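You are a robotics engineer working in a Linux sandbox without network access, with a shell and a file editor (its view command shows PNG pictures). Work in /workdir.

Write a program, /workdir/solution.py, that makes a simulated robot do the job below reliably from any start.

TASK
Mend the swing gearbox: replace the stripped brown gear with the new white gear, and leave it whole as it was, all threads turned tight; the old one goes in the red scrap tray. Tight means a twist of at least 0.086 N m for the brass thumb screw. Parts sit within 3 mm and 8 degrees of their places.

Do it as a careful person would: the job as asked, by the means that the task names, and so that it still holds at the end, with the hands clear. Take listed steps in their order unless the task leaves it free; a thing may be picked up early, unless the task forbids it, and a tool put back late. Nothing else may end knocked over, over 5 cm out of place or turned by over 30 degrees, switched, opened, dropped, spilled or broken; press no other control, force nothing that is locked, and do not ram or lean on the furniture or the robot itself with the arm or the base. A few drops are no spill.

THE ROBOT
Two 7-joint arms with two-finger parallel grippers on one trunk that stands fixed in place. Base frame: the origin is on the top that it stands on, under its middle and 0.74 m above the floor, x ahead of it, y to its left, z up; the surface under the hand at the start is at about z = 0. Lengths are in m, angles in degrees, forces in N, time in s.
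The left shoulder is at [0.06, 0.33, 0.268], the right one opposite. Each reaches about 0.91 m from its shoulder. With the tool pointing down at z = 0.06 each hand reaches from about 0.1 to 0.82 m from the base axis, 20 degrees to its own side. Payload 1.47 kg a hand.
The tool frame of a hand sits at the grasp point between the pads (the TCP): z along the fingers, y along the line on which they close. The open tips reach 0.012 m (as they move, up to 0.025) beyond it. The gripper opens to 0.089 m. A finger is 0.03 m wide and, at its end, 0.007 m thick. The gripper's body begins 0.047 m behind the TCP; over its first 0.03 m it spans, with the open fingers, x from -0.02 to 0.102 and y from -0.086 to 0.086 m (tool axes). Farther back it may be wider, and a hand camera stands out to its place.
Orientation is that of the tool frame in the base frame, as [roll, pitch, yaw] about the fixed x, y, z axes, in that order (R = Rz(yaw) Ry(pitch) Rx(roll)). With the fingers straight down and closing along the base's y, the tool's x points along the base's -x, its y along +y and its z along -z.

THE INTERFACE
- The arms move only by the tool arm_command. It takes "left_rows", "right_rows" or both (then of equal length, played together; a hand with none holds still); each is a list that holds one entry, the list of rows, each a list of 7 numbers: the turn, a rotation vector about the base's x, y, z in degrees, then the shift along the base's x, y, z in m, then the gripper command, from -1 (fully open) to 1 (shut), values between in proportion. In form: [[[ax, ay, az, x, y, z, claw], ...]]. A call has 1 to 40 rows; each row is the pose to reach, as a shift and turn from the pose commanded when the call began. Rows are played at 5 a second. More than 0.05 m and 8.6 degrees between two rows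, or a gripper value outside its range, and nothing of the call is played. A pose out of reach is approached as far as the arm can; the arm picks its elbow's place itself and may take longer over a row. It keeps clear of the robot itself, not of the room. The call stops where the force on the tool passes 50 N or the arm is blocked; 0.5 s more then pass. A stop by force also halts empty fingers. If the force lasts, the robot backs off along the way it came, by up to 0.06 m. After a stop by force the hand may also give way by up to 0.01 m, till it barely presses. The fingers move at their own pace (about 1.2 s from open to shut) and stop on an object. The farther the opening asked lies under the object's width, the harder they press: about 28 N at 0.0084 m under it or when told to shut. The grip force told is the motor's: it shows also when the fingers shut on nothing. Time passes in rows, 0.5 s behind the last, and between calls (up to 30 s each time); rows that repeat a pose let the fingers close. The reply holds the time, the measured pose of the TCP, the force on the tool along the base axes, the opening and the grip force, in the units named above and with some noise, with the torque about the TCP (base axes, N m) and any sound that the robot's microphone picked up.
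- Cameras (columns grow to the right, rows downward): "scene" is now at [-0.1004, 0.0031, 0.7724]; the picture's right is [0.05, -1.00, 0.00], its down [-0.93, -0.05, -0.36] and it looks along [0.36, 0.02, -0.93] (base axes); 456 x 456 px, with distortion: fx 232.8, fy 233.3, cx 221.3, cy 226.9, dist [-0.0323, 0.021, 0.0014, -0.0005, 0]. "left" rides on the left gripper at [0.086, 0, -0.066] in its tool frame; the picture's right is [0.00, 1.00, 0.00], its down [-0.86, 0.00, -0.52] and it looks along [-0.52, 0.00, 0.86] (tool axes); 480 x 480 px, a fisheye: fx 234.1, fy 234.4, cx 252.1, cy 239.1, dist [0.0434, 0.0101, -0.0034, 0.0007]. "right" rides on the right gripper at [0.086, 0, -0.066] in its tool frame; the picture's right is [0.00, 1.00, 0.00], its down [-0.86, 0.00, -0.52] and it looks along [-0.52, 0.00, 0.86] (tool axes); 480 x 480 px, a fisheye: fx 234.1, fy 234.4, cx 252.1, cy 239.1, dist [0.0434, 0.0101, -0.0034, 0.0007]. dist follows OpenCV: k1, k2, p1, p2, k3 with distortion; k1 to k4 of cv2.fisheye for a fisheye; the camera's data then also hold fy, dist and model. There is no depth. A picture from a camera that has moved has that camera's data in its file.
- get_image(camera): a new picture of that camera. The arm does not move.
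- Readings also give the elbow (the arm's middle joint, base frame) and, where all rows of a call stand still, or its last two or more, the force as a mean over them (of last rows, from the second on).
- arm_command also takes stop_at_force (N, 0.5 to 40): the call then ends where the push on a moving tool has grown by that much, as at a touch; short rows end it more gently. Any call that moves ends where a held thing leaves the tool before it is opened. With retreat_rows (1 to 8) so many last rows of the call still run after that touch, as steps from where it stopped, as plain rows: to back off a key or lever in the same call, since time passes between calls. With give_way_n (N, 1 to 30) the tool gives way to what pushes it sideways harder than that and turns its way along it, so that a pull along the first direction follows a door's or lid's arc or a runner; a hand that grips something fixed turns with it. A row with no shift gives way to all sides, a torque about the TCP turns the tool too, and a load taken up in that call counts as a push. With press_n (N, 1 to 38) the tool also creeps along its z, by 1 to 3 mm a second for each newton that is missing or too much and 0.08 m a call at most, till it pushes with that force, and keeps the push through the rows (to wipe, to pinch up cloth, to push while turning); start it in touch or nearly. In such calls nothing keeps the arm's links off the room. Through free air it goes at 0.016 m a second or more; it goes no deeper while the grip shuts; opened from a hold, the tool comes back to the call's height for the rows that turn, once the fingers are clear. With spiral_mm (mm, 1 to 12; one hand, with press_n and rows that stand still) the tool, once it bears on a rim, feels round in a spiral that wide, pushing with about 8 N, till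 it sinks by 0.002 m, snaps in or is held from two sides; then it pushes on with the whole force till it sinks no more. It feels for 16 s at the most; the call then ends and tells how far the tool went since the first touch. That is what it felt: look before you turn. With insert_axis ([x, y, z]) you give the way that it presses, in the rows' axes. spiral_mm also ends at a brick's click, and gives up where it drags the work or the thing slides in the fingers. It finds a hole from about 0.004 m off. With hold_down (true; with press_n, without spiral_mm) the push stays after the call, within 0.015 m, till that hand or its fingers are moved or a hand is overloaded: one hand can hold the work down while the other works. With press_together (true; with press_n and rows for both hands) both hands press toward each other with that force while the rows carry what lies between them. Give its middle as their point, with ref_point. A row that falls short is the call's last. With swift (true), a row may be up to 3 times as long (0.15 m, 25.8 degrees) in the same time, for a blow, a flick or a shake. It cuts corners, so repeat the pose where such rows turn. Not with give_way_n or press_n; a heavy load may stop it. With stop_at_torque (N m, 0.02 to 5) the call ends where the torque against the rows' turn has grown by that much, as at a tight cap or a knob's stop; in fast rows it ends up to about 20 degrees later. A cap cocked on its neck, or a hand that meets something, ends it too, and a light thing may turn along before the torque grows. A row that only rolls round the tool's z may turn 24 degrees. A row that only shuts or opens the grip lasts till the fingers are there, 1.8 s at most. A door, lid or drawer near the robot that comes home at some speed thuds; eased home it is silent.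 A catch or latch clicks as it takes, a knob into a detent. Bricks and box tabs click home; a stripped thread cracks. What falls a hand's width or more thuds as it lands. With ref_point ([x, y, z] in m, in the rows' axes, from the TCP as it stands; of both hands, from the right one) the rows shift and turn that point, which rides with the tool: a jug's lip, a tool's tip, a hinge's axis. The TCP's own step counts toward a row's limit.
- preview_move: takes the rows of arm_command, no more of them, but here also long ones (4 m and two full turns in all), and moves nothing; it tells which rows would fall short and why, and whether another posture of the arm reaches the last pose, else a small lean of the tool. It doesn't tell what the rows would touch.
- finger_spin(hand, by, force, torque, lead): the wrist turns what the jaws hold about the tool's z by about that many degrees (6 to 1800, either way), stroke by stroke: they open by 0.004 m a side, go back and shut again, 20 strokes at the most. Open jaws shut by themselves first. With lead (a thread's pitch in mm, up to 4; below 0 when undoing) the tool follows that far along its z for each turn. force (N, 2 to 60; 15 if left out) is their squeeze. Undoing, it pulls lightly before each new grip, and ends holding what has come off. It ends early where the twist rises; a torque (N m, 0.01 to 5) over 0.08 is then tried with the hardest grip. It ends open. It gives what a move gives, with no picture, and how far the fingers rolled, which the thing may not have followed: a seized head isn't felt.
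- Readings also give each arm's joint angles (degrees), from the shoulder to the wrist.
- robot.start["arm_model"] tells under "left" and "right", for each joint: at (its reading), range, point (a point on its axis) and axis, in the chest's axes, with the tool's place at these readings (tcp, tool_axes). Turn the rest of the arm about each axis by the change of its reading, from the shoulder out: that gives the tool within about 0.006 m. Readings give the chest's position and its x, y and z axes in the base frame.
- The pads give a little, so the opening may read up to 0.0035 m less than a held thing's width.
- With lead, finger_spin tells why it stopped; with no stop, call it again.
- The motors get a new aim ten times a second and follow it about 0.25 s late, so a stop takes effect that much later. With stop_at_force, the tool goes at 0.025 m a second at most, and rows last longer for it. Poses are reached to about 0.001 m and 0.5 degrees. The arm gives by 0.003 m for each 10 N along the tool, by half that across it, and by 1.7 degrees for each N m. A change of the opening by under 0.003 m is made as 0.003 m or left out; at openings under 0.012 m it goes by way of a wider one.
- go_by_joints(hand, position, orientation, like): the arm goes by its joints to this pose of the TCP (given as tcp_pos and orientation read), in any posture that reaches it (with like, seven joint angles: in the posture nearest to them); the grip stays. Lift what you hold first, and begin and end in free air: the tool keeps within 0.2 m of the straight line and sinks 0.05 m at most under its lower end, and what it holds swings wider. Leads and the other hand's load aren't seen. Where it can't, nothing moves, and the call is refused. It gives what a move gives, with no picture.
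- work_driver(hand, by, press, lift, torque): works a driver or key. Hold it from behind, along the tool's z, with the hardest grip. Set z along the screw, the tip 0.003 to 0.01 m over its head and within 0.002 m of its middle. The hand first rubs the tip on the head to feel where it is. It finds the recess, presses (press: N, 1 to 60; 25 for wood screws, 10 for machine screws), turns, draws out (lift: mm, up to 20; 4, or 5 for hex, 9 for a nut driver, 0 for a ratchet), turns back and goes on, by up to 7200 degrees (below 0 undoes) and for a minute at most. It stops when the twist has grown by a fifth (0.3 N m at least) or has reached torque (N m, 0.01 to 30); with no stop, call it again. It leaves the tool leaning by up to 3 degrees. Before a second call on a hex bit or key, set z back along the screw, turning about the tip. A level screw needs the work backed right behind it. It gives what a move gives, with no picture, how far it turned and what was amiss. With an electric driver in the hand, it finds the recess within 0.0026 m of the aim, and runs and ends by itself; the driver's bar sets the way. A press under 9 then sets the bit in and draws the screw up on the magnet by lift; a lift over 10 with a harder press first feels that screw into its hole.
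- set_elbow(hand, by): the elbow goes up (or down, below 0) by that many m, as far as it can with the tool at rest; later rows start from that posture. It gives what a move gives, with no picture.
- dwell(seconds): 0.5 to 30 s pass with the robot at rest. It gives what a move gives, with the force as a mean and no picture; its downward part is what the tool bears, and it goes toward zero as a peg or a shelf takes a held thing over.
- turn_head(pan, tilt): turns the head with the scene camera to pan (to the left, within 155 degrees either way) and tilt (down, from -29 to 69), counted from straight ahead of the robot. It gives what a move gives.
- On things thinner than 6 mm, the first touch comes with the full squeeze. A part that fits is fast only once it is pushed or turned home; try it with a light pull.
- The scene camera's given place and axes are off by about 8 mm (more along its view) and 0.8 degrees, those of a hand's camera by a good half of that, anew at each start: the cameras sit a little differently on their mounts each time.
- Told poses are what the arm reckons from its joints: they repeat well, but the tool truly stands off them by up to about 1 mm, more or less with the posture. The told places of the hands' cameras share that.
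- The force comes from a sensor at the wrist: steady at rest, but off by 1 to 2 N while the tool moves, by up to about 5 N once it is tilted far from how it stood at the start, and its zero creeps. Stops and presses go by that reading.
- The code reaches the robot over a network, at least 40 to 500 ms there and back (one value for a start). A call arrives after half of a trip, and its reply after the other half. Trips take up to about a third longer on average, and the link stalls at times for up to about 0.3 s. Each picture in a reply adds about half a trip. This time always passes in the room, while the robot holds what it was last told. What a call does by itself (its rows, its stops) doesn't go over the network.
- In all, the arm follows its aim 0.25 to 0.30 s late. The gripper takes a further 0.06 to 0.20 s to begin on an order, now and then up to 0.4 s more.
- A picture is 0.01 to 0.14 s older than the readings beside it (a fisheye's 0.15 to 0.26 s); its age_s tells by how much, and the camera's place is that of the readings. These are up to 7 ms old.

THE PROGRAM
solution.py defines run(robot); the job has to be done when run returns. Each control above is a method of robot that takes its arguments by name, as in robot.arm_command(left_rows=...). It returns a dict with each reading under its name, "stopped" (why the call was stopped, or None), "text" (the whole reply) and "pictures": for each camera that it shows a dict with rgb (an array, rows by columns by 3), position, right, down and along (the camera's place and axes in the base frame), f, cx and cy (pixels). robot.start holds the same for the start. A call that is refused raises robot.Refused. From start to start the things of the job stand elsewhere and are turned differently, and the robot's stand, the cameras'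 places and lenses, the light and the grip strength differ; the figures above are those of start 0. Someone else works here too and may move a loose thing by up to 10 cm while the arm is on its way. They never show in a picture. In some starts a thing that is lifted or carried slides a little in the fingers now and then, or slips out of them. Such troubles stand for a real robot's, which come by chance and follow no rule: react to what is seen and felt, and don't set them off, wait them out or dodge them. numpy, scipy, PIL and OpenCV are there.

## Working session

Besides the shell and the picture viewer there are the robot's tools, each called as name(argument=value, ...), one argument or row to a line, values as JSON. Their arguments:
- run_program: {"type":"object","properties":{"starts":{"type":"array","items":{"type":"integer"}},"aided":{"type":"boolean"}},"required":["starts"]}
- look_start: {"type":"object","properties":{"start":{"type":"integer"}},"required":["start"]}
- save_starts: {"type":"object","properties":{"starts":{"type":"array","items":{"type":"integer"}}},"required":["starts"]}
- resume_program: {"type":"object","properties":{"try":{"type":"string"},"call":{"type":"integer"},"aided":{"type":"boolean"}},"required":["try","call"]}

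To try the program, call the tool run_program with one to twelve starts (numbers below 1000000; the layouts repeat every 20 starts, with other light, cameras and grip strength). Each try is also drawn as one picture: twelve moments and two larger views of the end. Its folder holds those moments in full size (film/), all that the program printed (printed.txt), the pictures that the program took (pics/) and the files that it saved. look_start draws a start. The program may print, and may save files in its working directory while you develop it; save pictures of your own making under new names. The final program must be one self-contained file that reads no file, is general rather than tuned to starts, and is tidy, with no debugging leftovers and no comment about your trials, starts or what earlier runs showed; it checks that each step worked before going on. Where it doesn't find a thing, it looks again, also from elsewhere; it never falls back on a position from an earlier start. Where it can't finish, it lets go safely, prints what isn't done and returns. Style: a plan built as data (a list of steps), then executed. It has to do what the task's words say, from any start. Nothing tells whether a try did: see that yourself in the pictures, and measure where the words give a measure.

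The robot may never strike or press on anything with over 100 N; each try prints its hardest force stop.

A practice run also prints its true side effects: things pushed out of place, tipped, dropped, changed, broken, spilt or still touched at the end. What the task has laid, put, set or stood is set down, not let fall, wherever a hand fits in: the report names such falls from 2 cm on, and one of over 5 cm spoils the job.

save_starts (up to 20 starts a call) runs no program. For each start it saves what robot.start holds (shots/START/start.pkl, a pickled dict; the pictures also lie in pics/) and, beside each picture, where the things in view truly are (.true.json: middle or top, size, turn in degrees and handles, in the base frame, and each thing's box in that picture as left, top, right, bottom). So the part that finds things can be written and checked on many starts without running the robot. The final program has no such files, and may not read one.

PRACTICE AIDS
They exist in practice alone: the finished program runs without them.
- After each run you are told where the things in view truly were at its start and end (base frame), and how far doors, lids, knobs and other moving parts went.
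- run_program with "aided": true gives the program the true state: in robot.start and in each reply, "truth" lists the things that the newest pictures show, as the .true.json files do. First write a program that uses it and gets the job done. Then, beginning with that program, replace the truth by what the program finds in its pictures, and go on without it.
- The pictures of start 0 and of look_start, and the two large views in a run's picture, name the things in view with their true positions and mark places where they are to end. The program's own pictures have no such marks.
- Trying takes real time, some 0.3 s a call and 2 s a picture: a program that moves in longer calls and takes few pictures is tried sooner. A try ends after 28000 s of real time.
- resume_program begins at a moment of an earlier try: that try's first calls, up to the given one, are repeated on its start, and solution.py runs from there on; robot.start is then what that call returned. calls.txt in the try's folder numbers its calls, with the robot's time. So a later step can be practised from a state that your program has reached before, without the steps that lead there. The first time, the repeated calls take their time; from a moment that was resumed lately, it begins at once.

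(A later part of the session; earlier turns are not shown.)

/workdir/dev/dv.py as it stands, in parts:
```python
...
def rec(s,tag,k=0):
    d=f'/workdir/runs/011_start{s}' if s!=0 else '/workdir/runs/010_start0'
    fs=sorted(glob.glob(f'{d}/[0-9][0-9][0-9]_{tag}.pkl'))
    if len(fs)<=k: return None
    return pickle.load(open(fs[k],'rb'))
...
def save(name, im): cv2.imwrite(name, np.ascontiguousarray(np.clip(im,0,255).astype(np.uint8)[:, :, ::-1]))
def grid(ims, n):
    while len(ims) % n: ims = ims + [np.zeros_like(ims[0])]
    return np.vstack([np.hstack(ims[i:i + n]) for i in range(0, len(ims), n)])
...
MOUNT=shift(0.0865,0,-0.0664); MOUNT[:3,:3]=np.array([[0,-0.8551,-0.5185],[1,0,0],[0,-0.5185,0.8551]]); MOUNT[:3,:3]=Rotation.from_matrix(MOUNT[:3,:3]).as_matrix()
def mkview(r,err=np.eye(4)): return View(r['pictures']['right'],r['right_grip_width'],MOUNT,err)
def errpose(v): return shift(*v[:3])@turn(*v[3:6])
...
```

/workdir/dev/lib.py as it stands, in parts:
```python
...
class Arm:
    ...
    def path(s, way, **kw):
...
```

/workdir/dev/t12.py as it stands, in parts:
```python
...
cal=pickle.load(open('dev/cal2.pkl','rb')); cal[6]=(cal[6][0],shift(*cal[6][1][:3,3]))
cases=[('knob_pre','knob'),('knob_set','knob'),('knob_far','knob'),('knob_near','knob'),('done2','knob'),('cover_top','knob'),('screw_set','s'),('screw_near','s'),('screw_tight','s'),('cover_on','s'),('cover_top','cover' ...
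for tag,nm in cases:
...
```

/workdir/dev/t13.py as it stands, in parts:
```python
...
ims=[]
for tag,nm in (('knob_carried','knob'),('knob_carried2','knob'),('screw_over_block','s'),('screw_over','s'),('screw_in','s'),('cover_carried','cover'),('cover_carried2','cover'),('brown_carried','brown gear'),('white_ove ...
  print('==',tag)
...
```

```bash
cd /workdir; cat > dev/t14.py <<'E'
import sys; sys.path.insert(0,'dev')
from dv import *
ims=[]
for tag in ('survey','cal0','cal4','knob_carried','screw_over_block','cover_carried','open_top','white_over','screw_over'):
    r=rec(2,tag); im=r['pictures']['right']['rgb'].copy(); cv2.putText(im,tag,(3,14),0,0.5,(255,255,0),1); ims.append(im)
save('v/a.png',grid(ims,3))
E
python3 dev/t14.py; cat runs/011_start2/printed.txt | cut -c1-230 | head -150
```

```text
knob grip t 29.7 cmd [ 0.3229 -0.1199  0.1218] pos [ 0.3228 -0.1198  0.1218] [179.9, -0.3, 90.2] F [-0.9 -0.1  0.4] T [ 0.05  0.04 -0.01] w 0.0195 gf 28.8 []
  INHAND knob_grip t 29.7 ([0.2, -0.2, -16.8], -90.0, 0) w 0.0195 gf 28.8
pull t 31.6 cmd [ 0.323  -0.12    0.1248] pos [ 0.3228 -0.1199  0.1218] [179.9, -0.3, 90.2] F [ 2.6  1.8 -8.1] T [ 0.11 -0.03  0.  ] w 0.0195 gf 28.2 []
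pull t 32.9 cmd [ 0.323  -0.12    0.1278] pos [ 0.3228 -0.1199  0.1218] [179.9, -0.3, 90.1] F [  5.8   4.5 -15.2] T [ 0.15 -0.07 -0.01] w 0.0195 gf 28.0 []
pull t 34.5 cmd [ 0.3231 -0.1198  0.1308] pos [ 0.3232 -0.1195  0.1307] [179.9, -0.2, 90.2] F [ 0.3 -0.2  0.1] T [ 0.02  0.04 -0.01] w 0.0195 gf 27.7 ['heard: pop']
  INHAND knob_up t 35.4 ([0.5, 0.0, -16.0], -90.0, 0) w 0.0195 gf 27.8
  INHAND knob_carried t 38.5 ([0.1, -0.3, -16.9], -90.0, 0) w 0.0195 gf 28.4
knob down t 43.2 cmd [ 0.2831 -0.2698  0.0267] pos [ 0.2831 -0.2698  0.0267] [-179.9, 0.0, 89.8] F [0.2 0.5 0.3] T [-0.06  0.03  0.  ] w 0.0195 gf 27.9 ['stopped in row 11 (right hand): the force on the tool changed by as much as 
  stroke 0 t 59.0 139.72464183512187 dz -0.8 [-0.  -0.1] [-0.6 -0.3 -0.2] [-0.02  0.   -0.01] 0.018 None
  stroke 1 t 64.4 279.44928367024374 dz -0.2 [-0.  -0.2] [0.2 0.1 0.3] [-0.01  0.03  0.02] 0.018 None
  stroke 2 t 70.0 419.1739255053656 dz -0.0 [-0.  -0.3] [ 0.5 -0.2  0.3] [0.03 0.06 0.02] 0.018 None
  stroke 3 t 75.2 558.8985673404875 dz -0.7 [-0.2 -0.2] [ 0.1 -0.2  0. ] [-0.02  0.05  0.02] 0.0177 None
  stroke 4 t 80.6 698.6232091756094 dz -0.3 [ 0.1 -0.2] [ 3.5 -0.3  0. ] [-0.04  0.06 -0.01] 0.0177 None
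  stroke 5 t 85.8 838.3478510107313 dz -0.2 [-0.5 -0.2] [-0.1  0.  -0.2] [ 0.02 -0.01  0.01] 0.018 None
  stroke 6 t 91.4 978.0724928458533 dz -0.5 [-0.6 -0.2] [-0.1 -0.3  0.3] [ 0.01 -0.02  0.01] 0.018 None
  stroke 7 t 97.0 1117.7971346809752 dz -0.3 [-0.  -0.1] [ 0.3 -0.1  0.1] [0.02 0.02 0.02] 0.018 None
  stroke 8 t 102.3 1257.5217765160971 dz -0.5 [ 0.1 -0.1] [0.  0.1 0.1] [-0.01  0.    0.01] 0.0177 None
  stroke 9 t 107.7 1397.246418351219 dz -0.3 [-0.2 -0.1] [0.2 0.  0.4] [0.   0.04 0.02] 0.0177 None
  stroke 10 t 113.3 1536.971060186341 dz -0.2 [ 0.1 -0.1] [ 0.1 -0.1  0.6] [0.02 0.01 0.01] 0.018 None
  stroke 11 t 118.9 1676.695702021463 dz -0.2 [ 0.5 -0.2] [ 3.4 -0.4  0.2] [0.02 0.   0.  ] 0.018 None
  stroke 12 t 124.7 1816.4203438565849 dz -0.8 [ 0.1 -0.3] [ 2.3  1.8 -2.7] [ 0.01  0.04 -0.01] 0.018 None
  stroke 13 t 130.1 1956.1449856917068 dz -0.5 [ 0.1 -0.2] [ 2.1  1.8 -5.3] [0.03 0.03 0.01] 0.0177 None
  stroke 14 t 135.6 2095.8696275268285 dz 1.1 [-0.3 -0.6] [ 0.1 -0.2 -0.2] [-0.02  0.01  0.  ] 0.018 None
screw out t 137.4 cmd [ 0.2826 -0.1202  0.1249] pos [ 0.2822 -0.1205  0.1248] [-180.0, -0.1, -170.3] F [0.  0.2 0.1] T [-0.03  0.   -0.01] w 0.018 gf 27.5 []
  INHAND screw_up t 138.3 ([0.7, 1.1, -27.8], -154.0, 0) w 0.018 gf 27.4
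  INHAND screw_carried t 142.9 ([0.2, -0.2, -27.0], 107.0, 0) w 0.018 gf 27.8
  INHAND screw_over_block t 149.5 ([0.3, 0.0, -26.8], 107.0, 0) w 0.018 gf 28.1
screw down t 154.1 cmd [ 0.3683 -0.3328  0.0514] pos [ 0.3683 -0.3328  0.0514] [179.9, 0.0, 89.8] F [0.4 0.2 0.3] T [-0.04  0.04  0.  ] w 0.018 gf 27.6 ['stopped in row 18 (right hand): the force on the tool changed by as much as 
   TRUE brass thumb screw [0.369, -0.333, 0.024] [0.018, 0.018, 0.028] 106.0 0 [0.01, 0.038]
   TRUE brass thumb screw [0.363, -0.12, 0.081] [0.018, 0.018, 0.028] -90.0 0 [0.067, 0.095]
   TRUE screw block [0.368, -0.355, 0.009] [0.08, 0.04, 0.018] -90.0 0 [0.0, 0.018]
  stroke 0 t 172.0 139.72464183512187 dz -0.1 [-0.8 -0.4] [-3.1  0.   1. ] [ 0.04  0.05 -0.02] 0.018 None
  stroke 1 t 177.6 279.44928367024374 dz -0.4 [-0.8 -0.3] [-3.2 -0.5  1. ] [ 0.08  0.06 -0.01] 0.018 None
  stroke 2 t 182.8 419.1739255053656 dz -0.3 [-0.9 -0.3] [-3.7 -0.3  1.2] [0.   0.03 0.01] 0.018 None
  stroke 3 t 188.4 558.8985673404875 dz -0.6 [-0.7 -0.4] [-4.2 -2.7  1.6] [-0.03  0.   -0.01] 0.0177 None
  stroke 4 t 194.6 698.6232091756094 dz -0.7 [-0.7 -0.3] [-3.7 -2.4  1.6] [ 0.02  0.03 -0.01] 0.018 None
  stroke 5 t 200.6 838.3478510107313 dz -0.7 [-1.1 -0.4] [-3.5 -0.9  1.5] [ 0.12  0.13 -0.02] 0.018 None
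  stroke 6 t 206.2 978.0724928458533 dz -0.8 [-1.  -0.4] [-3.9 -2.6  2. ] [-0.01  0.03 -0.02] 0.018 None
  stroke 7 t 211.8 1117.7971346809752 dz -0.4 [-0.5 -0.3] [-3.1  0.3  1. ] [-0.01  0.03  0.  ] 0.0177 None
  stroke 8 t 217.4 1257.5217765160971 dz -0.6 [-0.1 -0.2] [-0.3 -0.4 -0.2] [ 0.03  0.06 -0.02] 0.0177 None
  stroke 9 t 222.6 1397.246418351219 dz -0.5 [-0.4 -0.3] [-3.2  0.2  1.2] [-0.01  0.01 -0.01] 0.018 None
  stroke 10 t 228.2 1536.971060186341 dz -0.9 [-0.8 -0.4] [-2.9  0.3 -0.1] [ 0.02  0.19 -0.01] 0.018 None
  stroke 11 t 233.5 1676.695702021463 dz -0.9 [-0.5 -0.4] [-3.9 -0.4  0.4] [ 0.04  0.01 -0.01] 0.018 None
  stroke 12 t 239.4 1816.4203438565849 dz -0.7 [-0.2 -0.2] [-2.8  1.1 -4.9] [0.03 0.   0.02] 0.0177 None
  stroke 13 t 244.9 1956.1449856917068 dz -0.7 [-0.5 -0.2] [-2.1 -1.7 -4.1] [0.01 0.1  0.02] 0.018 None
  stroke 14 t 250.3 2095.8696275268285 dz -0.4 [-0.4 -0.3] [-3.2 -0.2 -0.7] [ 0.02  0.07 -0.01] 0.018 None
screw out t 252.0 cmd [ 0.3634 -0.1198  0.1247] pos [ 0.3638 -0.1197  0.1245] [-179.9, -0.2, -170.4] F [ 0.2 -0.1  0. ] T [0.02 0.03 0.  ] w 0.018 gf 27.1 []
  INHAND screw_up t 252.9 ([1.3, 1.0, -27.7], -150.0, 0) w 0.018 gf 27.5
  INHAND screw_carried t 257.5 ([1.1, -0.4, -27.7], 111.0, 0) w 0.018 gf 27.8
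  INHAND screw_over_block t 265.1 ([0.9, -0.6, -27.3], 111.0, 0) w 0.018 gf 27.7
screw down t 269.6 cmd [ 0.3672 -0.3768  0.0513] pos [ 0.3672 -0.3768  0.0513] [-180.0, -0.2, 90.0] F [ 0.1 -0.1  1. ] T [0.03 0.04 0.  ] w 0.018 gf 27.9 ['stopped in row 17 (right hand): the force on the tool changed by as much a
   TRUE brass thumb screw [0.369, -0.333, 0.024] [0.018, 0.018, 0.028] 106.0 0 [0.01, 0.038]
   TRUE brass thumb screw [0.368, -0.377, 0.024] [0.018, 0.018, 0.028] 110.0 0 [0.01, 0.038]
   TRUE screw block [0.368, -0.355, 0.009] [0.08, 0.04, 0.018] -90.0 0 [0.0, 0.018]
cover grip t 281.5 cmd [ 0.323  -0.12    0.1015] pos [ 0.323  -0.1201  0.1015] [-179.9, -0.1, 90.0] F [0.4 0.3 0.4] T [-0.04  0.06  0.  ] w 0.0232 gf 27.6 []
  INHAND cover_grip t 281.5 ([0.0, -12.9, -20.5], -90.0, 0) w 0.0232 gf 27.6
  INHAND cover_up t 284.4 ([-0.3, -12.9, -21.6], -90.0, 0) w 0.0232 gf 28.2
  INHAND cover_carried t 287.6 ([0.1, -12.8, -21.1], -90.0, 0) w 0.0232 gf 28.0
cover down t 290.8 cmd [ 0.3832 -0.2648  0.041 ] pos [ 0.3832 -0.2648  0.041 ] [-179.9, 0.4, 89.9] F [ 0.1 -0.2  2.5] T [-0.05  0.06 -0.02] w 0.0232 gf 27.7 ['stopped in row 3 (right hand): the force on the tool changed by as much
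brown grip t 303.0 cmd [ 0.3232 -0.12    0.0976] pos [ 0.3233 -0.12    0.0974] [-179.7, 0.0, 90.1] F [0.  0.4 0.5] T [-0.05  0.01  0.  ] w 0.0127 gf 27.4 []
  INHAND brown_grip t 303.0 ([-0.3, 0.0, -28.4], -90.0, 0) w 0.0127 gf 27.4
lift t 305.1 cmd [ 0.3229 -0.12    0.1018] pos [ 0.3228 -0.1201  0.1019] [-179.8, 0.0, 90.1] F [0.6 0.  0.2] T [ 0.01  0.1  -0.02] w 0.0127 gf 27.5 []
lift t 306.6 cmd [ 0.3229 -0.12    0.106 ] pos [ 0.3228 -0.12    0.1063] [179.8, 0.0, 90.1] F [0.2 0.3 0.3] T [-0.05  0.04 -0.01] w 0.0127 gf 28.2 []
  INHAND brown_up t 309.9 ([0.5, -0.2, -28.4], -90.0, 0) w 0.0127 gf 28.0
  INHAND brown_carried t 313.9 ([-0.2, 0.5, -28.8], -90.0, 1) w 0.0127 gf 27.9
brown down t 319.8 cmd [0.3031 0.1347 0.0454] pos [0.3031 0.1347 0.0454] [-179.9, 0.0, 90.1] F [ 0.3 -0.1  1.1] T [0.01 0.04 0.  ] w 0.0127 gf 27.6 ['stopped in row 17 (right hand): the force on the tool changed by as much as was 
white grip t 337.2 cmd [ 0.186  -0.1261  0.042 ] pos [ 0.1861 -0.1262  0.0421] [180.0, -0.1, 89.6] F [0.1 0.4 0.7] T [-0.06  0.02 -0.01] w 0.0136 gf 27.9 []
  INHAND white_grip t 337.2 ([-0.1, 0.2, -29.1], -100.0, 0) w 0.0136 gf 27.9
  INHAND white_carried t 341.1 ([0.0, -0.5, -28.8], -100.0, 0) w 0.0136 gf 28.1
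  INHAND white_over t 344.2 ([1.0, -0.3, -29.0], -100.0, 0) w 0.0136 gf 27.8
white down t 357.5 cmd [ 0.323  -0.1203  0.0981] pos [ 0.323  -0.1203  0.0981] [179.8, -0.2, 89.8] F [ 0.  -0.3  1.2] T [0.04 0.02 0.  ] w 0.0136 gf 28.0 ['stopped in row 18 (right hand): the force on the tool changed by as much a
  INHAND white_in t 357.5 ([0.0, 0.3, -29.1], -100.0, 0) w 0.0136 gf 28.0
   TRUE black crank gear [0.323, -0.144, 0.055] [0.034, 0.034, 0.018] -90.0 0 [0.046, 0.064]
   TRUE white gear [0.323, -0.12, 0.069] [0.025, 0.025, 0.026] -100.0 0 [0.056, 0.082]
   TRUE cream gearbox cover [0.384, -0.276, 0.009] [0.074, 0.096, 0.017] -90.0 0 [0.0, 0.017]
cover grip t 369.6 cmd [ 0.3842 -0.2628  0.0296] pos [ 0.3843 -0.2625  0.0296] [-180.0, -0.2, 89.8] F [ 0.2 -0.2  0.9] T [ 0.01  0.04 -0.01] w 0.0232 gf 28.0 []
  INHAND cover_grip2 t 369.6 ([0.7, -14.5, -20.6], -91.0, 0) w 0.0232 gf 28.0
  INHAND cover_carried2 t 373.4 ([0.1, -14.0, -21.2], -90.0, 0) w 0.0232 gf 28.3
cover down t 383.9 cmd [ 0.3233 -0.1195  0.1197] pos [ 0.3233 -0.1195  0.1197] [180.0, 0.0, 90.1] F [-0.2  0.2  0.8] T [ 0.03  0.03 -0.01] w 0.0232 gf 28.1 ['stopped in row 23 (right hand): the force on the tool changed by as much
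spiral t 387.9 cmd [ 0.3223 -0.1195  0.1014] pos [ 0.3223 -0.1195  0.1014] [179.9, 0.0, 89.7] F [0.3 0.3 1.2] T [0.03 0.02 0.  ] w 0.0232 gf 28.0 ['the right tool went since the first touch: [-0.0011, 0.0002, -0.0183]', 'stopped i
cover down t 389.2 cmd [ 0.3225 -0.1194  0.1014] pos [ 0.3225 -0.1194  0.1014] [-180.0, 0.0, 89.6] F [0.  0.1 1. ] T [-0.01  0.02  0.  ] w 0.0232 gf 27.9 ['stopped in row 3 (right hand): the force on the tool changed by as much as
  INHAND cover_in t 389.2 ([0.5, -13.6, -20.4], -91.0, 0) w 0.0232 gf 27.9
   TRUE cream gearbox cover [0.323, -0.133, 0.081] [0.074, 0.096, 0.017] -91.0 0 [0.072, 0.089]
screw grip t 405.0 cmd [ 0.3679 -0.3772  0.0514] pos [ 0.3678 -0.3774  0.0511] [180.0, 0.4, 90.1] F [0.4 0.1 0.5] T [-0.01  0.08  0.  ] w 0.018 gf 28.1 []
  INHAND screw_grip2 t 405.0 ([0.2, 0.4, -27.1], 110.0, 0) w 0.018 gf 28.1
  INHAND screw_carried2 t 411.2 ([0.6, 0.5, -27.0], 110.0, 0) w 0.018 gf 27.7
  INHAND screw_over t 417.1 ([0.3, 0.8, -27.1], 110.0, 0) w 0.018 gf 28.0
screw down t 419.9 cmd [ 0.363  -0.1199  0.1155] pos [ 0.363  -0.1199  0.1155] [-179.9, -0.1, 90.1] F [0.6 0.  0.8] T [-0.02  0.11 -0.01] w 0.018 gf 28.3 ['stopped in row 9 (right hand): the force on the tool changed by as much as
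  INHAND screw_in t 419.9 ([0.0, 0.9, -26.5], 110.0, 0) w 0.018 gf 28.3
  in 0 t 422.6 40 z 0.1148 [0.2 0.1] [-0.5  0.4 -0.9] [-0.05  0.01 -0.01] 0.018  None
  in 1 t 430.1 180 z 0.115 [-0.1  0. ] [-1.6 -0.8  2.6] [0.06 0.05 0.  ] 0.0177  None
  in 2 t 437.6 320 z 0.1153 [-0.1  0.1] [-1.  -0.7  2.4] [-0.03  0.07  0.  ] 0.018  None
  in 3 t 445.3 460 z 0.1154 [-0.2  0. ] [-1.7 -0.8  2.3] [0.04 0.03 0.01] 0.018  None
  in 4 t 452.9 600 z 0.1152 [-0.1  0.1] [-1.5 -0.3  2.7] [0.   0.01 0.01] 0.018  None
  in 5 t 460.7 740 z 0.1154 [-0.2 -0.5] [-1.3  0.   2.5] [-0.04  0.09  0.01] 0.0177  None
  in 6 t 468.4 880 z 0.1152 [ 0.  -0.1] [-1.  -1.   2.5] [0.03 0.09 0.01] 0.0177  None
  in 7 t 476.2 1020 z 0.1152 [0.2 0. ] [-1.6 -0.5  2.3] [-0.02  0.05  0.  ] 0.018  None
  in 8 t 483.9 1160 z 0.1155 [ 0.1 -0.1] [-1.2 -0.9  3. ] [-0.05  0.07  0.01] 0.018  None
  in 9 t 491.4 1300 z 0.1155 [-0.1 -0.2] [-1.  -1.1  2.1] [-0.01  0.1   0.01] 0.018  None
  in 10 t 498.9 1440 z 0.1155 [-0.1 -0.1] [-1.1 -1.1  2.5] [0.01 0.07 0.  ] 0.0177  None
  in 11 t 506.6 1580 z 0.1154 [-0.1 -0.1] [-1.  -0.5  2.4] [-0.03  0.09 -0.01] 0.0177  None
  in 12 t 517.2 1720 z 0.1153 [-0.6 -0.8] [-1.  -0.7  2. ] [0.01 0.07 0.01] 0.018  None
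  in 13 t 527.7 1860 z 0.1155 [-0.1 -0.2] [-1.  -0.7  2.6] [-0.01  0.12  0.02] 0.018  None
  in 14 t 538.2 2000 z 0.1156 [-0.1 -0.1] [-1.4 -0.6  2.2] [-0.03  0.05  0.01] 0.0177  None
  in 15 t 545.5 2054 z 0.1159 [-0.2 -0.1] [-0.5  0.2  0.3] [-0.01  0.03 -0.07] 0.0177 stopped in row 13 (right hand): the torque grew by the amount asked; the commanded pose is None
    twist -48 [-180.0, 0.0, 132.5] 0.11 [0.02, 0.04, 0.04] [ 0.7 -0.1  0.5] 0.0177 None
    twist -52 [-180.0, 0.0, 128.3] 0.12 [0.05, 0.04, 0.04] [0.4 0.3 0.9] 0.0177 None
    twist -56 [-180.0, 0.0, 124.2] 0.14 [0.05, 0.01, 0.08] [0.3 0.3 0.8] 0.0177 None
    twist -60 [-180.0, 0.0, 119.8] 0.17 [0.06, 0.06, 0.04] [-0.1  0.   1. ] 0.0177 None
    twist -64 [179.9, -0.1, 115.9] 0.16 [0.07, 0.07, 0.06] [1.1 2.9 1. ] 0.018 None
    twist -68 [179.8, -0.2, 111.8] 0.16 [0.06, 0.07, 0.05] [0.7 0.1 0.9] 0.018 None
    twist -72 [-180.0, 0.1, 107.9] 0.12 [0.06, 0.06, 0.04] [0.9 0.7 0.5] 0.018 None
    twist -76 [-180.0, 0.1, 103.9] 0.14 [0.06, 0.05, 0.02] [0.6 0.  1. ] 0.018 None
    twist -80 [180.0, 0.1, 99.8] 0.1 [0.07, 0.03, 0.03] [-0.6 -0.7  1.9] 0.0177 None
    twist -84 [180.0, 0.1, 96.2] 0.17 [0.04, 0.1, 0.07] [0.4 0.2 1. ] 0.0177 None
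   TRUE brass thumb screw [0.369, -0.333, 0.024] [0.018, 0.018, 0.028] 106.0 0 [0.01, 0.038]
   TRUE brass thumb screw [0.363, -0.12, 0.081] [0.018, 0.018, 0.028] -161.0 0 [0.067, 0.095]
   TRUE cream gearbox cover [0.323, -0.133, 0.081] [0.074, 0.096, 0.017] -90.0 0 [0.072, 0.089]
   TRUE brass thumb screw [0.369, -0.333, 0.024] [0.018, 0.018, 0.028] 106.0 0 [0.01, 0.038]
   TRUE brass thumb screw [0.363, -0.12, 0.081] [0.018, 0.018, 0.028] -161.0 0 [0.067, 0.095]
screw grip t 622.4 cmd [ 0.369  -0.3335  0.0518] pos [ 0.3689 -0.3339  0.0517] [179.7, -0.1, 89.8] F [ 0.2 -0.3  0.9] T [0.04 0.02 0.  ] w 0.018 gf 27.9 []
  INHAND screw_grip2 t 622.4 ([0.1, 0.9, -27.7], 105.0, 1) w 0.018 gf 27.9
  INHAND screw_carried2 t 628.3 ([0.1, -0.1, -27.2], 105.0, 1) w 0.018 gf 28.1
  INHAND screw_over t 632.4 ([0.1, 0.8, -27.0], 105.0, 1) w 0.018 gf 27.7
screw down t 635.5 cmd [ 0.2829 -0.1203  0.1131] pos [ 0.2829 -0.1203  0.1131] [-179.9, 0.1, 90.0] F [ 0.6 -0.6  1. ] T [0.03 0.1  0.  ] w 0.0177 gf 28.1 ['stopped in row 10 (right hand): the force on the tool changed by as much a
  INHAND screw_in t 635.5 ([0.1, 0.3, -28.1], 104.0, 0) w 0.0177 gf 28.1
  in 0 t 638.4 40 z 0.1129 [-0.2 -0.2] [-1.5 -2.4  2.9] [-0.04  0.08  0.01] 0.0177  None
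  in 1 t 646.0 180 z 0.1126 [-0.6 -1. ] [-3.5 -3.3  4.7] [-0.13  0.19  0.01] 0.0177  None
  in 2 t 653.3 319 z 0.1126 [-0.4 -0.7] [-3.6 -3.1  4.1] [-0.16  0.09  0.01] 0.018  None
  in 3 t 660.8 459 z 0.112 [-0.3 -0.2] [-0.9 -2.6  0.5] [-0.02  0.06  0.  ] 0.018  None
  in 4 t 668.4 598 z 0.1116 [-0.4 -0.5] [-3.1 -3.6  4.1] [-0.14  0.15  0.01] 0.018  None
  in 5 t 676.2 738 z 0.111 [-0.7 -1. ] [-3.9 -2.8  3.8] [-0.06  0.21  0.02] 0.0177  None
  in 6 t 683.9 878 z 0.1103 [-0.3 -0.6] [-3.8 -3.9  4.2] [-0.03  0.11  0.01] 0.0177  None
  in 7 t 691.4 1017 z 0.1102 [-0.2 -0.3] [-1.3 -3.6  3.6] [-0.03  0.08  0.  ] 0.018  None
  in 8 t 699.2 1157 z 0.1099 [-0.3 -0.4] [-1.1 -3.9  3.7] [0.   0.17 0.01] 0.018  None
  in 9 t 706.8 1297 z 0.11 [-0.5 -0.6] [-3.9 -3.2  4.3] [-0.21  0.04  0.01] 0.018  None
  in 10 t 714.7 1436 z 0.1099 [-0.2 -0.4] [-4.5 -3.1  4.8] [-0.03  0.16  0.02] 0.0177  None
  in 11 t 722.2 1576 z 0.1095 [-0.4 -0.7] [-3.5 -4.   4. ] [0.01 0.07 0.02] 0.0177  None
  in 12 t 732.7 1715 z 0.1093 [-0.3 -0.7] [-1.4 -2.5  3.1] [-0.12  0.05  0.02] 0.018  None
  in 13 t 743.2 1855 z 0.1087 [-0.3 -0.2] [-0.1 -4.8  3.3] [0.03 0.13 0.01] 0.018  None
  in 14 t 753.4 1994 z 0.1083 [-0.3 -0.3] [-1.7 -2.7  3.3] [-0.04  0.02  0.01] 0.018  None
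  in 15 t 759.9 2019 z 0.1082 [-0.  -0.3] [-0.2 -0.1 -0.3] [ 0.08  0.02 -0.02] 0.0177 stopped in row 6 (right hand): the torque grew by the amount asked; the commanded pose is  None
   TRUE brass thumb screw [0.283, -0.12, 0.081] [0.018, 0.018, 0.028] -114.0 0 [0.067, 0.095]
   TRUE brass thumb screw [0.363, -0.12, 0.081] [0.018, 0.018, 0.028] -161.0 0 [0.067, 0.095]
fspin t 776.3 cmd [ 0.2831 -0.1207  0.1078] pos [ 0.2831 -0.1207  0.1078] [-179.9, 0.1, 125.4] F [0.1 0.  0.5] T [-0.01  0.02  0.  ] w 0.0267 gf 0.0 ['fingers rolled: 2.0', 'strokes: 2', 'stopped: the twist at the wrist rose to th
, tilt: [-3.9, 51.9]
fingers rolled: 2.0
strokes: 2
stopped: the twist at the wrist rose to the torque asked for
   TRUE brass thumb screw [0.283, -0.12, 0.081] [0.018, 0.018, 0.028] -130.0 0 [0.067, 0.095]
```

View /workdir/v/a.png

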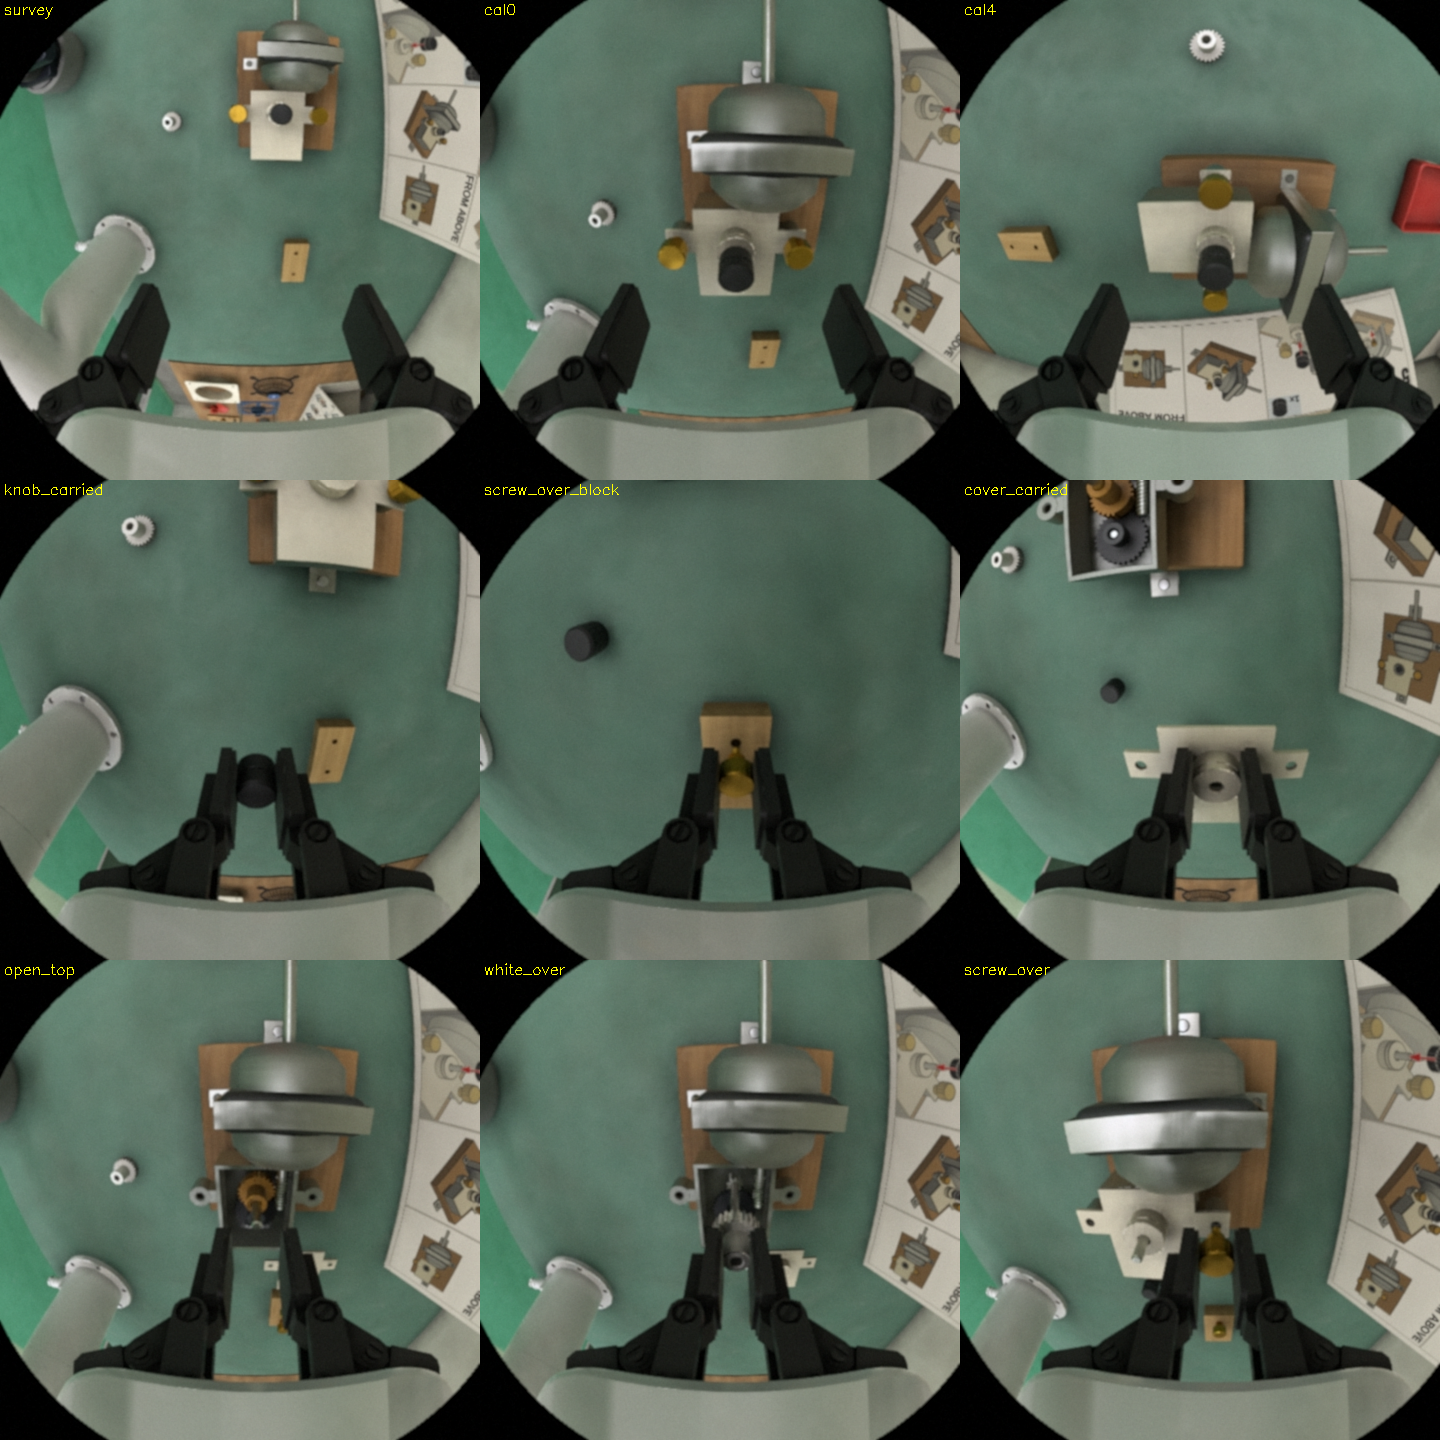

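```bash
cd /workdir; grep -n "finger_spin" runs/*/calls.txt | cut -c1-220 | head -30; grep -n -i "rolled" runs/00[2-8]*/printed.txt | cut -c1-520 | head -20; tail -45 runs/011_start2/printed.txt | cut -c1-260; head -30 runs/011_start2/calls.txt | cut -c1-200
```

```text
runs/004_start5/calls.txt:60:60 140.5 s finger_spin
runs/004_start5/calls.txt:62:62 174.1 s finger_spin
runs/004_start5/calls.txt:64:64 208.2 s finger_spin
runs/004_start5/calls.txt:66:66 241.5 s finger_spin
runs/004_start5/calls.txt:68:68 275.0 s finger_spin
runs/004_start5/calls.txt:70:70 306.5 s finger_spin
runs/005_start5/calls.txt:60:60 140.5 s finger_spin
runs/005_start5/calls.txt:62:62 174.1 s finger_spin
runs/005_start5/calls.txt:64:64 208.2 s finger_spin
runs/005_start5/calls.txt:66:66 241.5 s finger_spin
runs/005_start5/calls.txt:68:68 275.0 s finger_spin
runs/005_start5/calls.txt:70:70 306.5 s finger_spin
runs/006_start5/calls.txt:60:60 140.5 s finger_spin
runs/006_start5/calls.txt:62:62 174.1 s finger_spin
runs/006_start5/calls.txt:64:64 208.2 s finger_spin
runs/006_start5/calls.txt:66:66 241.5 s finger_spin
runs/006_start5/calls.txt:68:68 275.0 s finger_spin
runs/006_start5/calls.txt:70:70 306.5 s finger_spin
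runs/007_start5/calls.txt:60:60 140.5 s finger_spin
runs/007_start5/calls.txt:62:62 174.1 s finger_spin
runs/007_start5/calls.txt:64:64 208.2 s finger_spin
runs/007_start5/calls.txt:66:66 241.5 s finger_spin
runs/007_start5/calls.txt:68:68 275.0 s finger_spin
runs/007_start5/calls.txt:70:70 306.5 s finger_spin
runs/007_start5/calls.txt:90:90 411.3 s finger_spin
runs/007_start5/calls.txt:92:92 486.3 s finger_spin
runs/007_start5/calls.txt:94:94 517.9 s finger_spin
runs/008_start5/calls.txt:60:60 140.5 s finger_spin
runs/008_start5/calls.txt:62:62 174.1 s finger_spin
runs/008_start5/calls.txt:64:64 208.2 s finger_spin
runs/004_start5/printed.txt:6:spin t 140.5 cmd [ 0.2823 -0.0201  0.1099] pos [ 0.2823 -0.0201  0.1099] [180.0, 0.0, 179.9] F [ 0.  -0.2  0.2] T [0.04 0.   0.01] w 0.0276 gf 0.1 ['fingers rolled: -360.0', 'strokes: 3']
runs/004_start5/printed.txt:10:spin t 174.1 cmd [ 0.2825 -0.0199  0.1107] pos [ 0.2825 -0.0199  0.1107] [-179.8, 0.0, 179.9] F [ 0.1 -0.4  0.4] T [0.08 0.   0.  ] w 0.0276 gf 0.3 ['fingers rolled: -360.0', 'strokes: 3']
runs/004_start5/printed.txt:14:spin t 208.2 cmd [ 0.2826 -0.02    0.1114] pos [ 0.2826 -0.02    0.1114] [-179.9, 0.2, -179.7] F [ 0.2 -0.2  0.4] T [0.04 0.02 0.  ] w 0.0276 gf 0.0 ['fingers rolled: -360.0', 'strokes: 3']
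runs/004_start5/printed.txt:18:spin t 241.5 cmd [ 0.2831 -0.0202  0.1119] pos [ 0.2831 -0.0202  0.1119] [179.5, 0.3, -179.7] F [ 0.1 -0.4  0.4] T [0.07 0.   0.01] w 0.0276 gf 0.1 ['fingers rolled: -360.0', 'strokes: 3']
runs/004_start5/printed.txt:22:spin t 275.0 cmd [ 0.2819 -0.0204  0.1125] pos [ 0.2819 -0.0204  0.1125] [179.0, 0.2, 180.0] F [ 0.3 -0.4  0.2] T [0.07 0.04 0.01] w 0.0276 gf 0.0 ['fingers rolled: -360.0', 'strokes: 3']
runs/004_start5/printed.txt:26:spin t 306.5 cmd [ 0.2818 -0.0206  0.1183] pos [ 0.2818 -0.0206  0.1183] [178.9, 0.0, 179.9] F [ 0.3 -0.4  0. ] T [0.06 0.03 0.01] w 0.0179 gf 28.1 ['fingers rolled: -360.0', 'strokes: 3', 'stopped: it has come off its thread and is still held']
runs/007_start5/printed.txt:17:spin t 411.3 cmd [ 0.3623 -0.0201  0.111 ] pos [ 0.3623 -0.0201  0.111 ] [179.2, -0.5, -160.1] F [ 0.1 -0.3  0.7] T [ 0.05 -0.01  0.01] w 0.0276 gf 0.0 ['fingers rolled: -920.0', 'strokes: 6']
runs/007_start5/printed.txt:21:spin t 486.3 cmd [ 0.3621 -0.0198  0.1127] pos [ 0.3621 -0.0198  0.1127] [-180.0, -1.1, -159.9] F [ 0.  -0.7  0.6] T [ 0.12 -0.03  0.02] w 0.0276 gf 0.1 ['fingers rolled: -900.0', 'strokes: 6']
runs/007_start5/printed.txt:25:spin t 517.9 cmd [ 0.3627 -0.019   0.1178] pos [ 0.3627 -0.019   0.1178] [-179.9, -0.7, -159.8] F [ 0.1 -0.6  0.4] T [ 0.11 -0.02  0.02] w 0.0179 gf 27.8 ['fingers rolled: -360.0', 'strokes: 3', 'stopped: it has come off its thread and is still held']
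strokes: 2
stopped: the twist at the wrist rose to the torque asked for
   TRUE brass thumb screw [0.283, -0.12, 0.081] [0.018, 0.018, 0.028] -130.0 0 [0.067, 0.095]
   TRUE brass thumb screw [0.363, -0.12, 0.081] [0.018, 0.018, 0.028] -161.0 0 [0.067, 0.095]
fspin t 789.3 cmd [ 0.2831 -0.1208  0.1077] pos [ 0.2831 -0.1208  0.1077] [-180.0, 0.1, 121.1] F [ 0.6 -0.2  0.8] T [0.03 0.08 0.  ] w 0.0267 gf 0.0 ['fingers rolled: 2.0', 'strokes: 2', 'stopped: the twist at the wrist rose to the torque asked for']
, tilt: [-3.9, 51.9]
fingers rolled: 2.0
strokes: 2
stopped: the twist at the wrist rose to the torque asked for
   TRUE brass thumb screw [0.283, -0.12, 0.081] [0.018, 0.018, 0.028] -133.0 0 [0.067, 0.095]
   TRUE brass thumb screw [0.363, -0.12, 0.081] [0.018, 0.018, 0.028] -161.0 0 [0.067, 0.095]
   TRUE cream gearbox cover [0.323, -0.133, 0.081] [0.074, 0.096, 0.017] -90.0 0 [0.072, 0.089]
   TRUE brass thumb screw [0.283, -0.12, 0.081] [0.018, 0.018, 0.028] -133.0 0 [0.067, 0.095]
   TRUE brass thumb screw [0.363, -0.12, 0.081] [0.018, 0.018, 0.028] -161.0 0 [0.067, 0.095]
knob grip t 808.0 cmd [ 0.2828 -0.2696  0.0268] pos [ 0.2827 -0.2692  0.0268] [179.9, 0.0, 90.3] F [0.1 0.  0.8] T [-0.01  0.02  0.  ] w 0.0195 gf 28.1 []
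  INHAND knob_grip2 t 808.0 ([0.3, -0.8, -16.8], -90.0, 0) w 0.0195 gf 28.1
  INHAND knob_carried2 t 812.3 ([0.5, -0.4, -17.0], -91.0, 0) w 0.0195 gf 28.2
knob down t 820.5 cmd [ 0.3231 -0.1195  0.1292] pos [ 0.3231 -0.1195  0.1292] [-179.7, -0.1, 90.2] F [0.  0.1 0.7] T [0.04 0.04 0.  ] w 0.0195 gf 28.2 ['stopped in row 11 (right hand): the force on the tool changed by as much as was asked; the commanded pose n
  INHAND knob_touch t 820.5 ([-0.1, -0.5, -16.2], -90.0, 0) w 0.0195 gf 28.2
push t 822.1 cmd [ 0.323  -0.1194  0.1282] pos [ 0.3229 -0.1193  0.1283] [179.7, 0.0, 89.7] F [-0.3  0.1  0.5] T [0.04 0.04 0.  ] w 0.0195 gf 28.0 []
push t 823.4 cmd [ 0.323  -0.1195  0.1272] pos [ 0.3228 -0.1194  0.128 ] [179.7, -0.2, 90.3] F [-0.1  2.3  1.7] T [0.09 0.12 0.  ] w 0.0195 gf 27.8 []
push t 824.8 cmd [ 0.323  -0.1192  0.1265] pos [ 0.3229 -0.1193  0.1268] [179.8, 0.0, 90.2] F [0.4 0.3 1. ] T [0.01 0.1  0.01] w 0.0195 gf 28.0 []
push t 826.1 cmd [ 0.323  -0.1192  0.1254] pos [ 0.323  -0.1193  0.1255] [179.8, 0.0, 90.2] F [0.5 0.1 0.9] T [-0.02  0.07  0.01] w 0.0195 gf 27.9 []
push t 827.4 cmd [ 0.3232 -0.1192  0.1244] pos [ 0.3232 -0.1193  0.1247] [-179.8, -0.1, 89.7] F [0.5 0.  0.5] T [-0.01  0.08  0.  ] w 0.0195 gf 28.3 []
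push t 828.7 cmd [ 0.3232 -0.119   0.1232] pos [ 0.3232 -0.1189  0.1232] [-179.7, -0.1, 89.7] F [0.2 0.1 0.8] T [-0.02  0.04  0.  ] w 0.0195 gf 28.4 []
push t 830.0 cmd [ 0.3233 -0.1191  0.1222] pos [ 0.3231 -0.1187  0.1231] [180.0, 0.3, 90.2] F [-0.8 -0.6  3.4] T [0.   0.08 0.01] w 0.0195 gf 27.8 []
push t 831.4 cmd [ 0.3232 -0.1192  0.1212] pos [ 0.3231 -0.1187  0.123 ] [180.0, 0.3, 90.2] F [-1.7 -1.4  6. ] T [-0.02  0.1   0.01] w 0.0195 gf 28.2 []
push t 832.7 cmd [ 0.3229 -0.1195  0.1202] pos [ 0.3231 -0.1187  0.123 ] [179.9, 0.2, 90.3] F [-2.6  0.2  7.4] T [0.02 0.12 0.01] w 0.0195 gf 28.1 []
push t 834.0 cmd [ 0.3224 -0.1195  0.1192] pos [ 0.3231 -0.1187  0.123 ] [179.9, 0.2, 90.3] F [-3.9 -0.6  9.8] T [0.02 0.12 0.  ] w 0.0195 gf 28.2 []
push t 835.3 cmd [ 0.3217 -0.1196  0.1182] pos [ 0.3231 -0.1187  0.1229] [179.8, 0.2, 90.2] F [-2.3 -1.4 11.5] T [-0.06  0.12  0.  ] w 0.0195 gf 28.1 []
push t 836.7 cmd [ 0.3213 -0.1199  0.1172] pos [ 0.323  -0.1186  0.1229] [179.7, 0.1, 90.2] F [-1.1 -2.6 12.9] T [-0.02  0.1   0.  ] w 0.0195 gf 27.9 []
push t 838.0 cmd [ 0.3211 -0.1203  0.1162] pos [ 0.3229 -0.1186  0.1229] [179.6, 0.0, 90.2] F [-2.1 -1.4 14.2] T [-0.01  0.1   0.  ] w 0.0195 gf 27.9 []
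push t 839.3 cmd [ 0.3207 -0.1206  0.1152] pos [ 0.3229 -0.1186  0.1229] [179.6, 0.0, 90.2] F [-3.  -1.9 16.6] T [-0.04  0.13  0.  ] w 0.0195 gf 27.7 []
relax t 840.6 cmd [ 0.323  -0.1186  0.123 ] pos [ 0.323  -0.1187  0.1231] [179.9, 0.3, 90.2] F [ 0.4 -0.5  1.7] T [0.09 0.06 0.  ] w 0.0195 gf 28.5 []
pulltest t 842.0 cmd [ 0.323  -0.1188  0.1244] pos [ 0.323  -0.1189  0.124 ] [180.0, 0.3, 90.2] F [ 0.2 -0.4  0.8] T [0.06 0.03 0.  ] w 0.0195 gf 28.1 []
  INHAND knob_in t 842.9 ([0.2, -1.0, -17.0], -91.0, 0) w 0.0195 gf 27.7
   TRUE white gear [0.323, -0.12, 0.069] [0.025, 0.025, 0.026] -100.0 0 [0.056, 0.082]
   TRUE cream gearbox cover [0.323, -0.133, 0.081] [0.074, 0.096, 0.017] -90.0 0 [0.072, 0.089]
   TRUE brass thumb screw [0.283, -0.12, 0.081] [0.018, 0.018, 0.028] -133.0 0 [0.067, 0.095]
   TRUE brass thumb screw [0.363, -0.12, 0.081] [0.018, 0.018, 0.028] -161.0 0 [0.067, 0.095]
   TRUE black swing knob [0.323, -0.12, 0.106] [0.02, 0.02, 0.02] -91.0 0 [0.096, 0.116]
knob top t 850.4 cmd [ 0.3229 -0.12    0.1407] pos [ 0.3229 -0.12    0.1407] [179.9, 0.0, 90.4] F [0.6 0.1 1.2] T [-0.02  0.09  0.  ] w 0.0 gf 22.7 ['stopped in row 7 (right hand): the force on the tool changed by as much as was asked; the commanded pose now l
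press t 853.7 cmd [ 0.3244 -0.1193  0.139 ] pos [ 0.3244 -0.1193  0.139 ] [-179.6, 0.2, 89.5] F [-10.6 -11.4  35.3] T [-0.28  0.41 -0.01] w 0.0 gf 21.8 ['heard: snap']
knob top t 855.8 cmd [ 0.3228 -0.1195  0.1393] pos [ 0.3228 -0.1195  0.1393] [179.8, -0.3, 90.0] F [ 0.7 -0.5  1.6] T [0.   0.04 0.01] w 0.0 gf 22.5 ['stopped in row 2 (right hand): the force on the tool changed by as much as was asked; the commanded pose now 
   TRUE black swing knob [0.323, -0.12, 0.105] [0.02, 0.02, 0.02] -91.0 0 [0.095, 0.115]
1 4.0 s arm_command
2 6.6 s go_by_joints
3 6.8 s get_image
4 8.9 s arm_command
5 9.1 s get_image
6 10.7 s arm_command
7 10.9 s get_image
8 13.2 s arm_command
9 13.4 s get_image
10 16.8 s arm_command
11 17.0 s get_image
12 19.2 s arm_command
13 19.4 s get_image
14 20.9 s arm_command
15 21.1 s get_image
16 24.3 s arm_command
17 25.6 s arm_command
18 27.4 s arm_command
19 28.3 s arm_command
20 28.5 s get_image
21 29.7 s arm_command
22 29.9 s get_image
23 31.6 s arm_command
24 32.9 s arm_command
25 34.5 s arm_command
26 35.4 s arm_command
27 35.6 s get_image
28 36.6 s arm_command
29 38.5 s arm_command
30 38.7 s get_image
```

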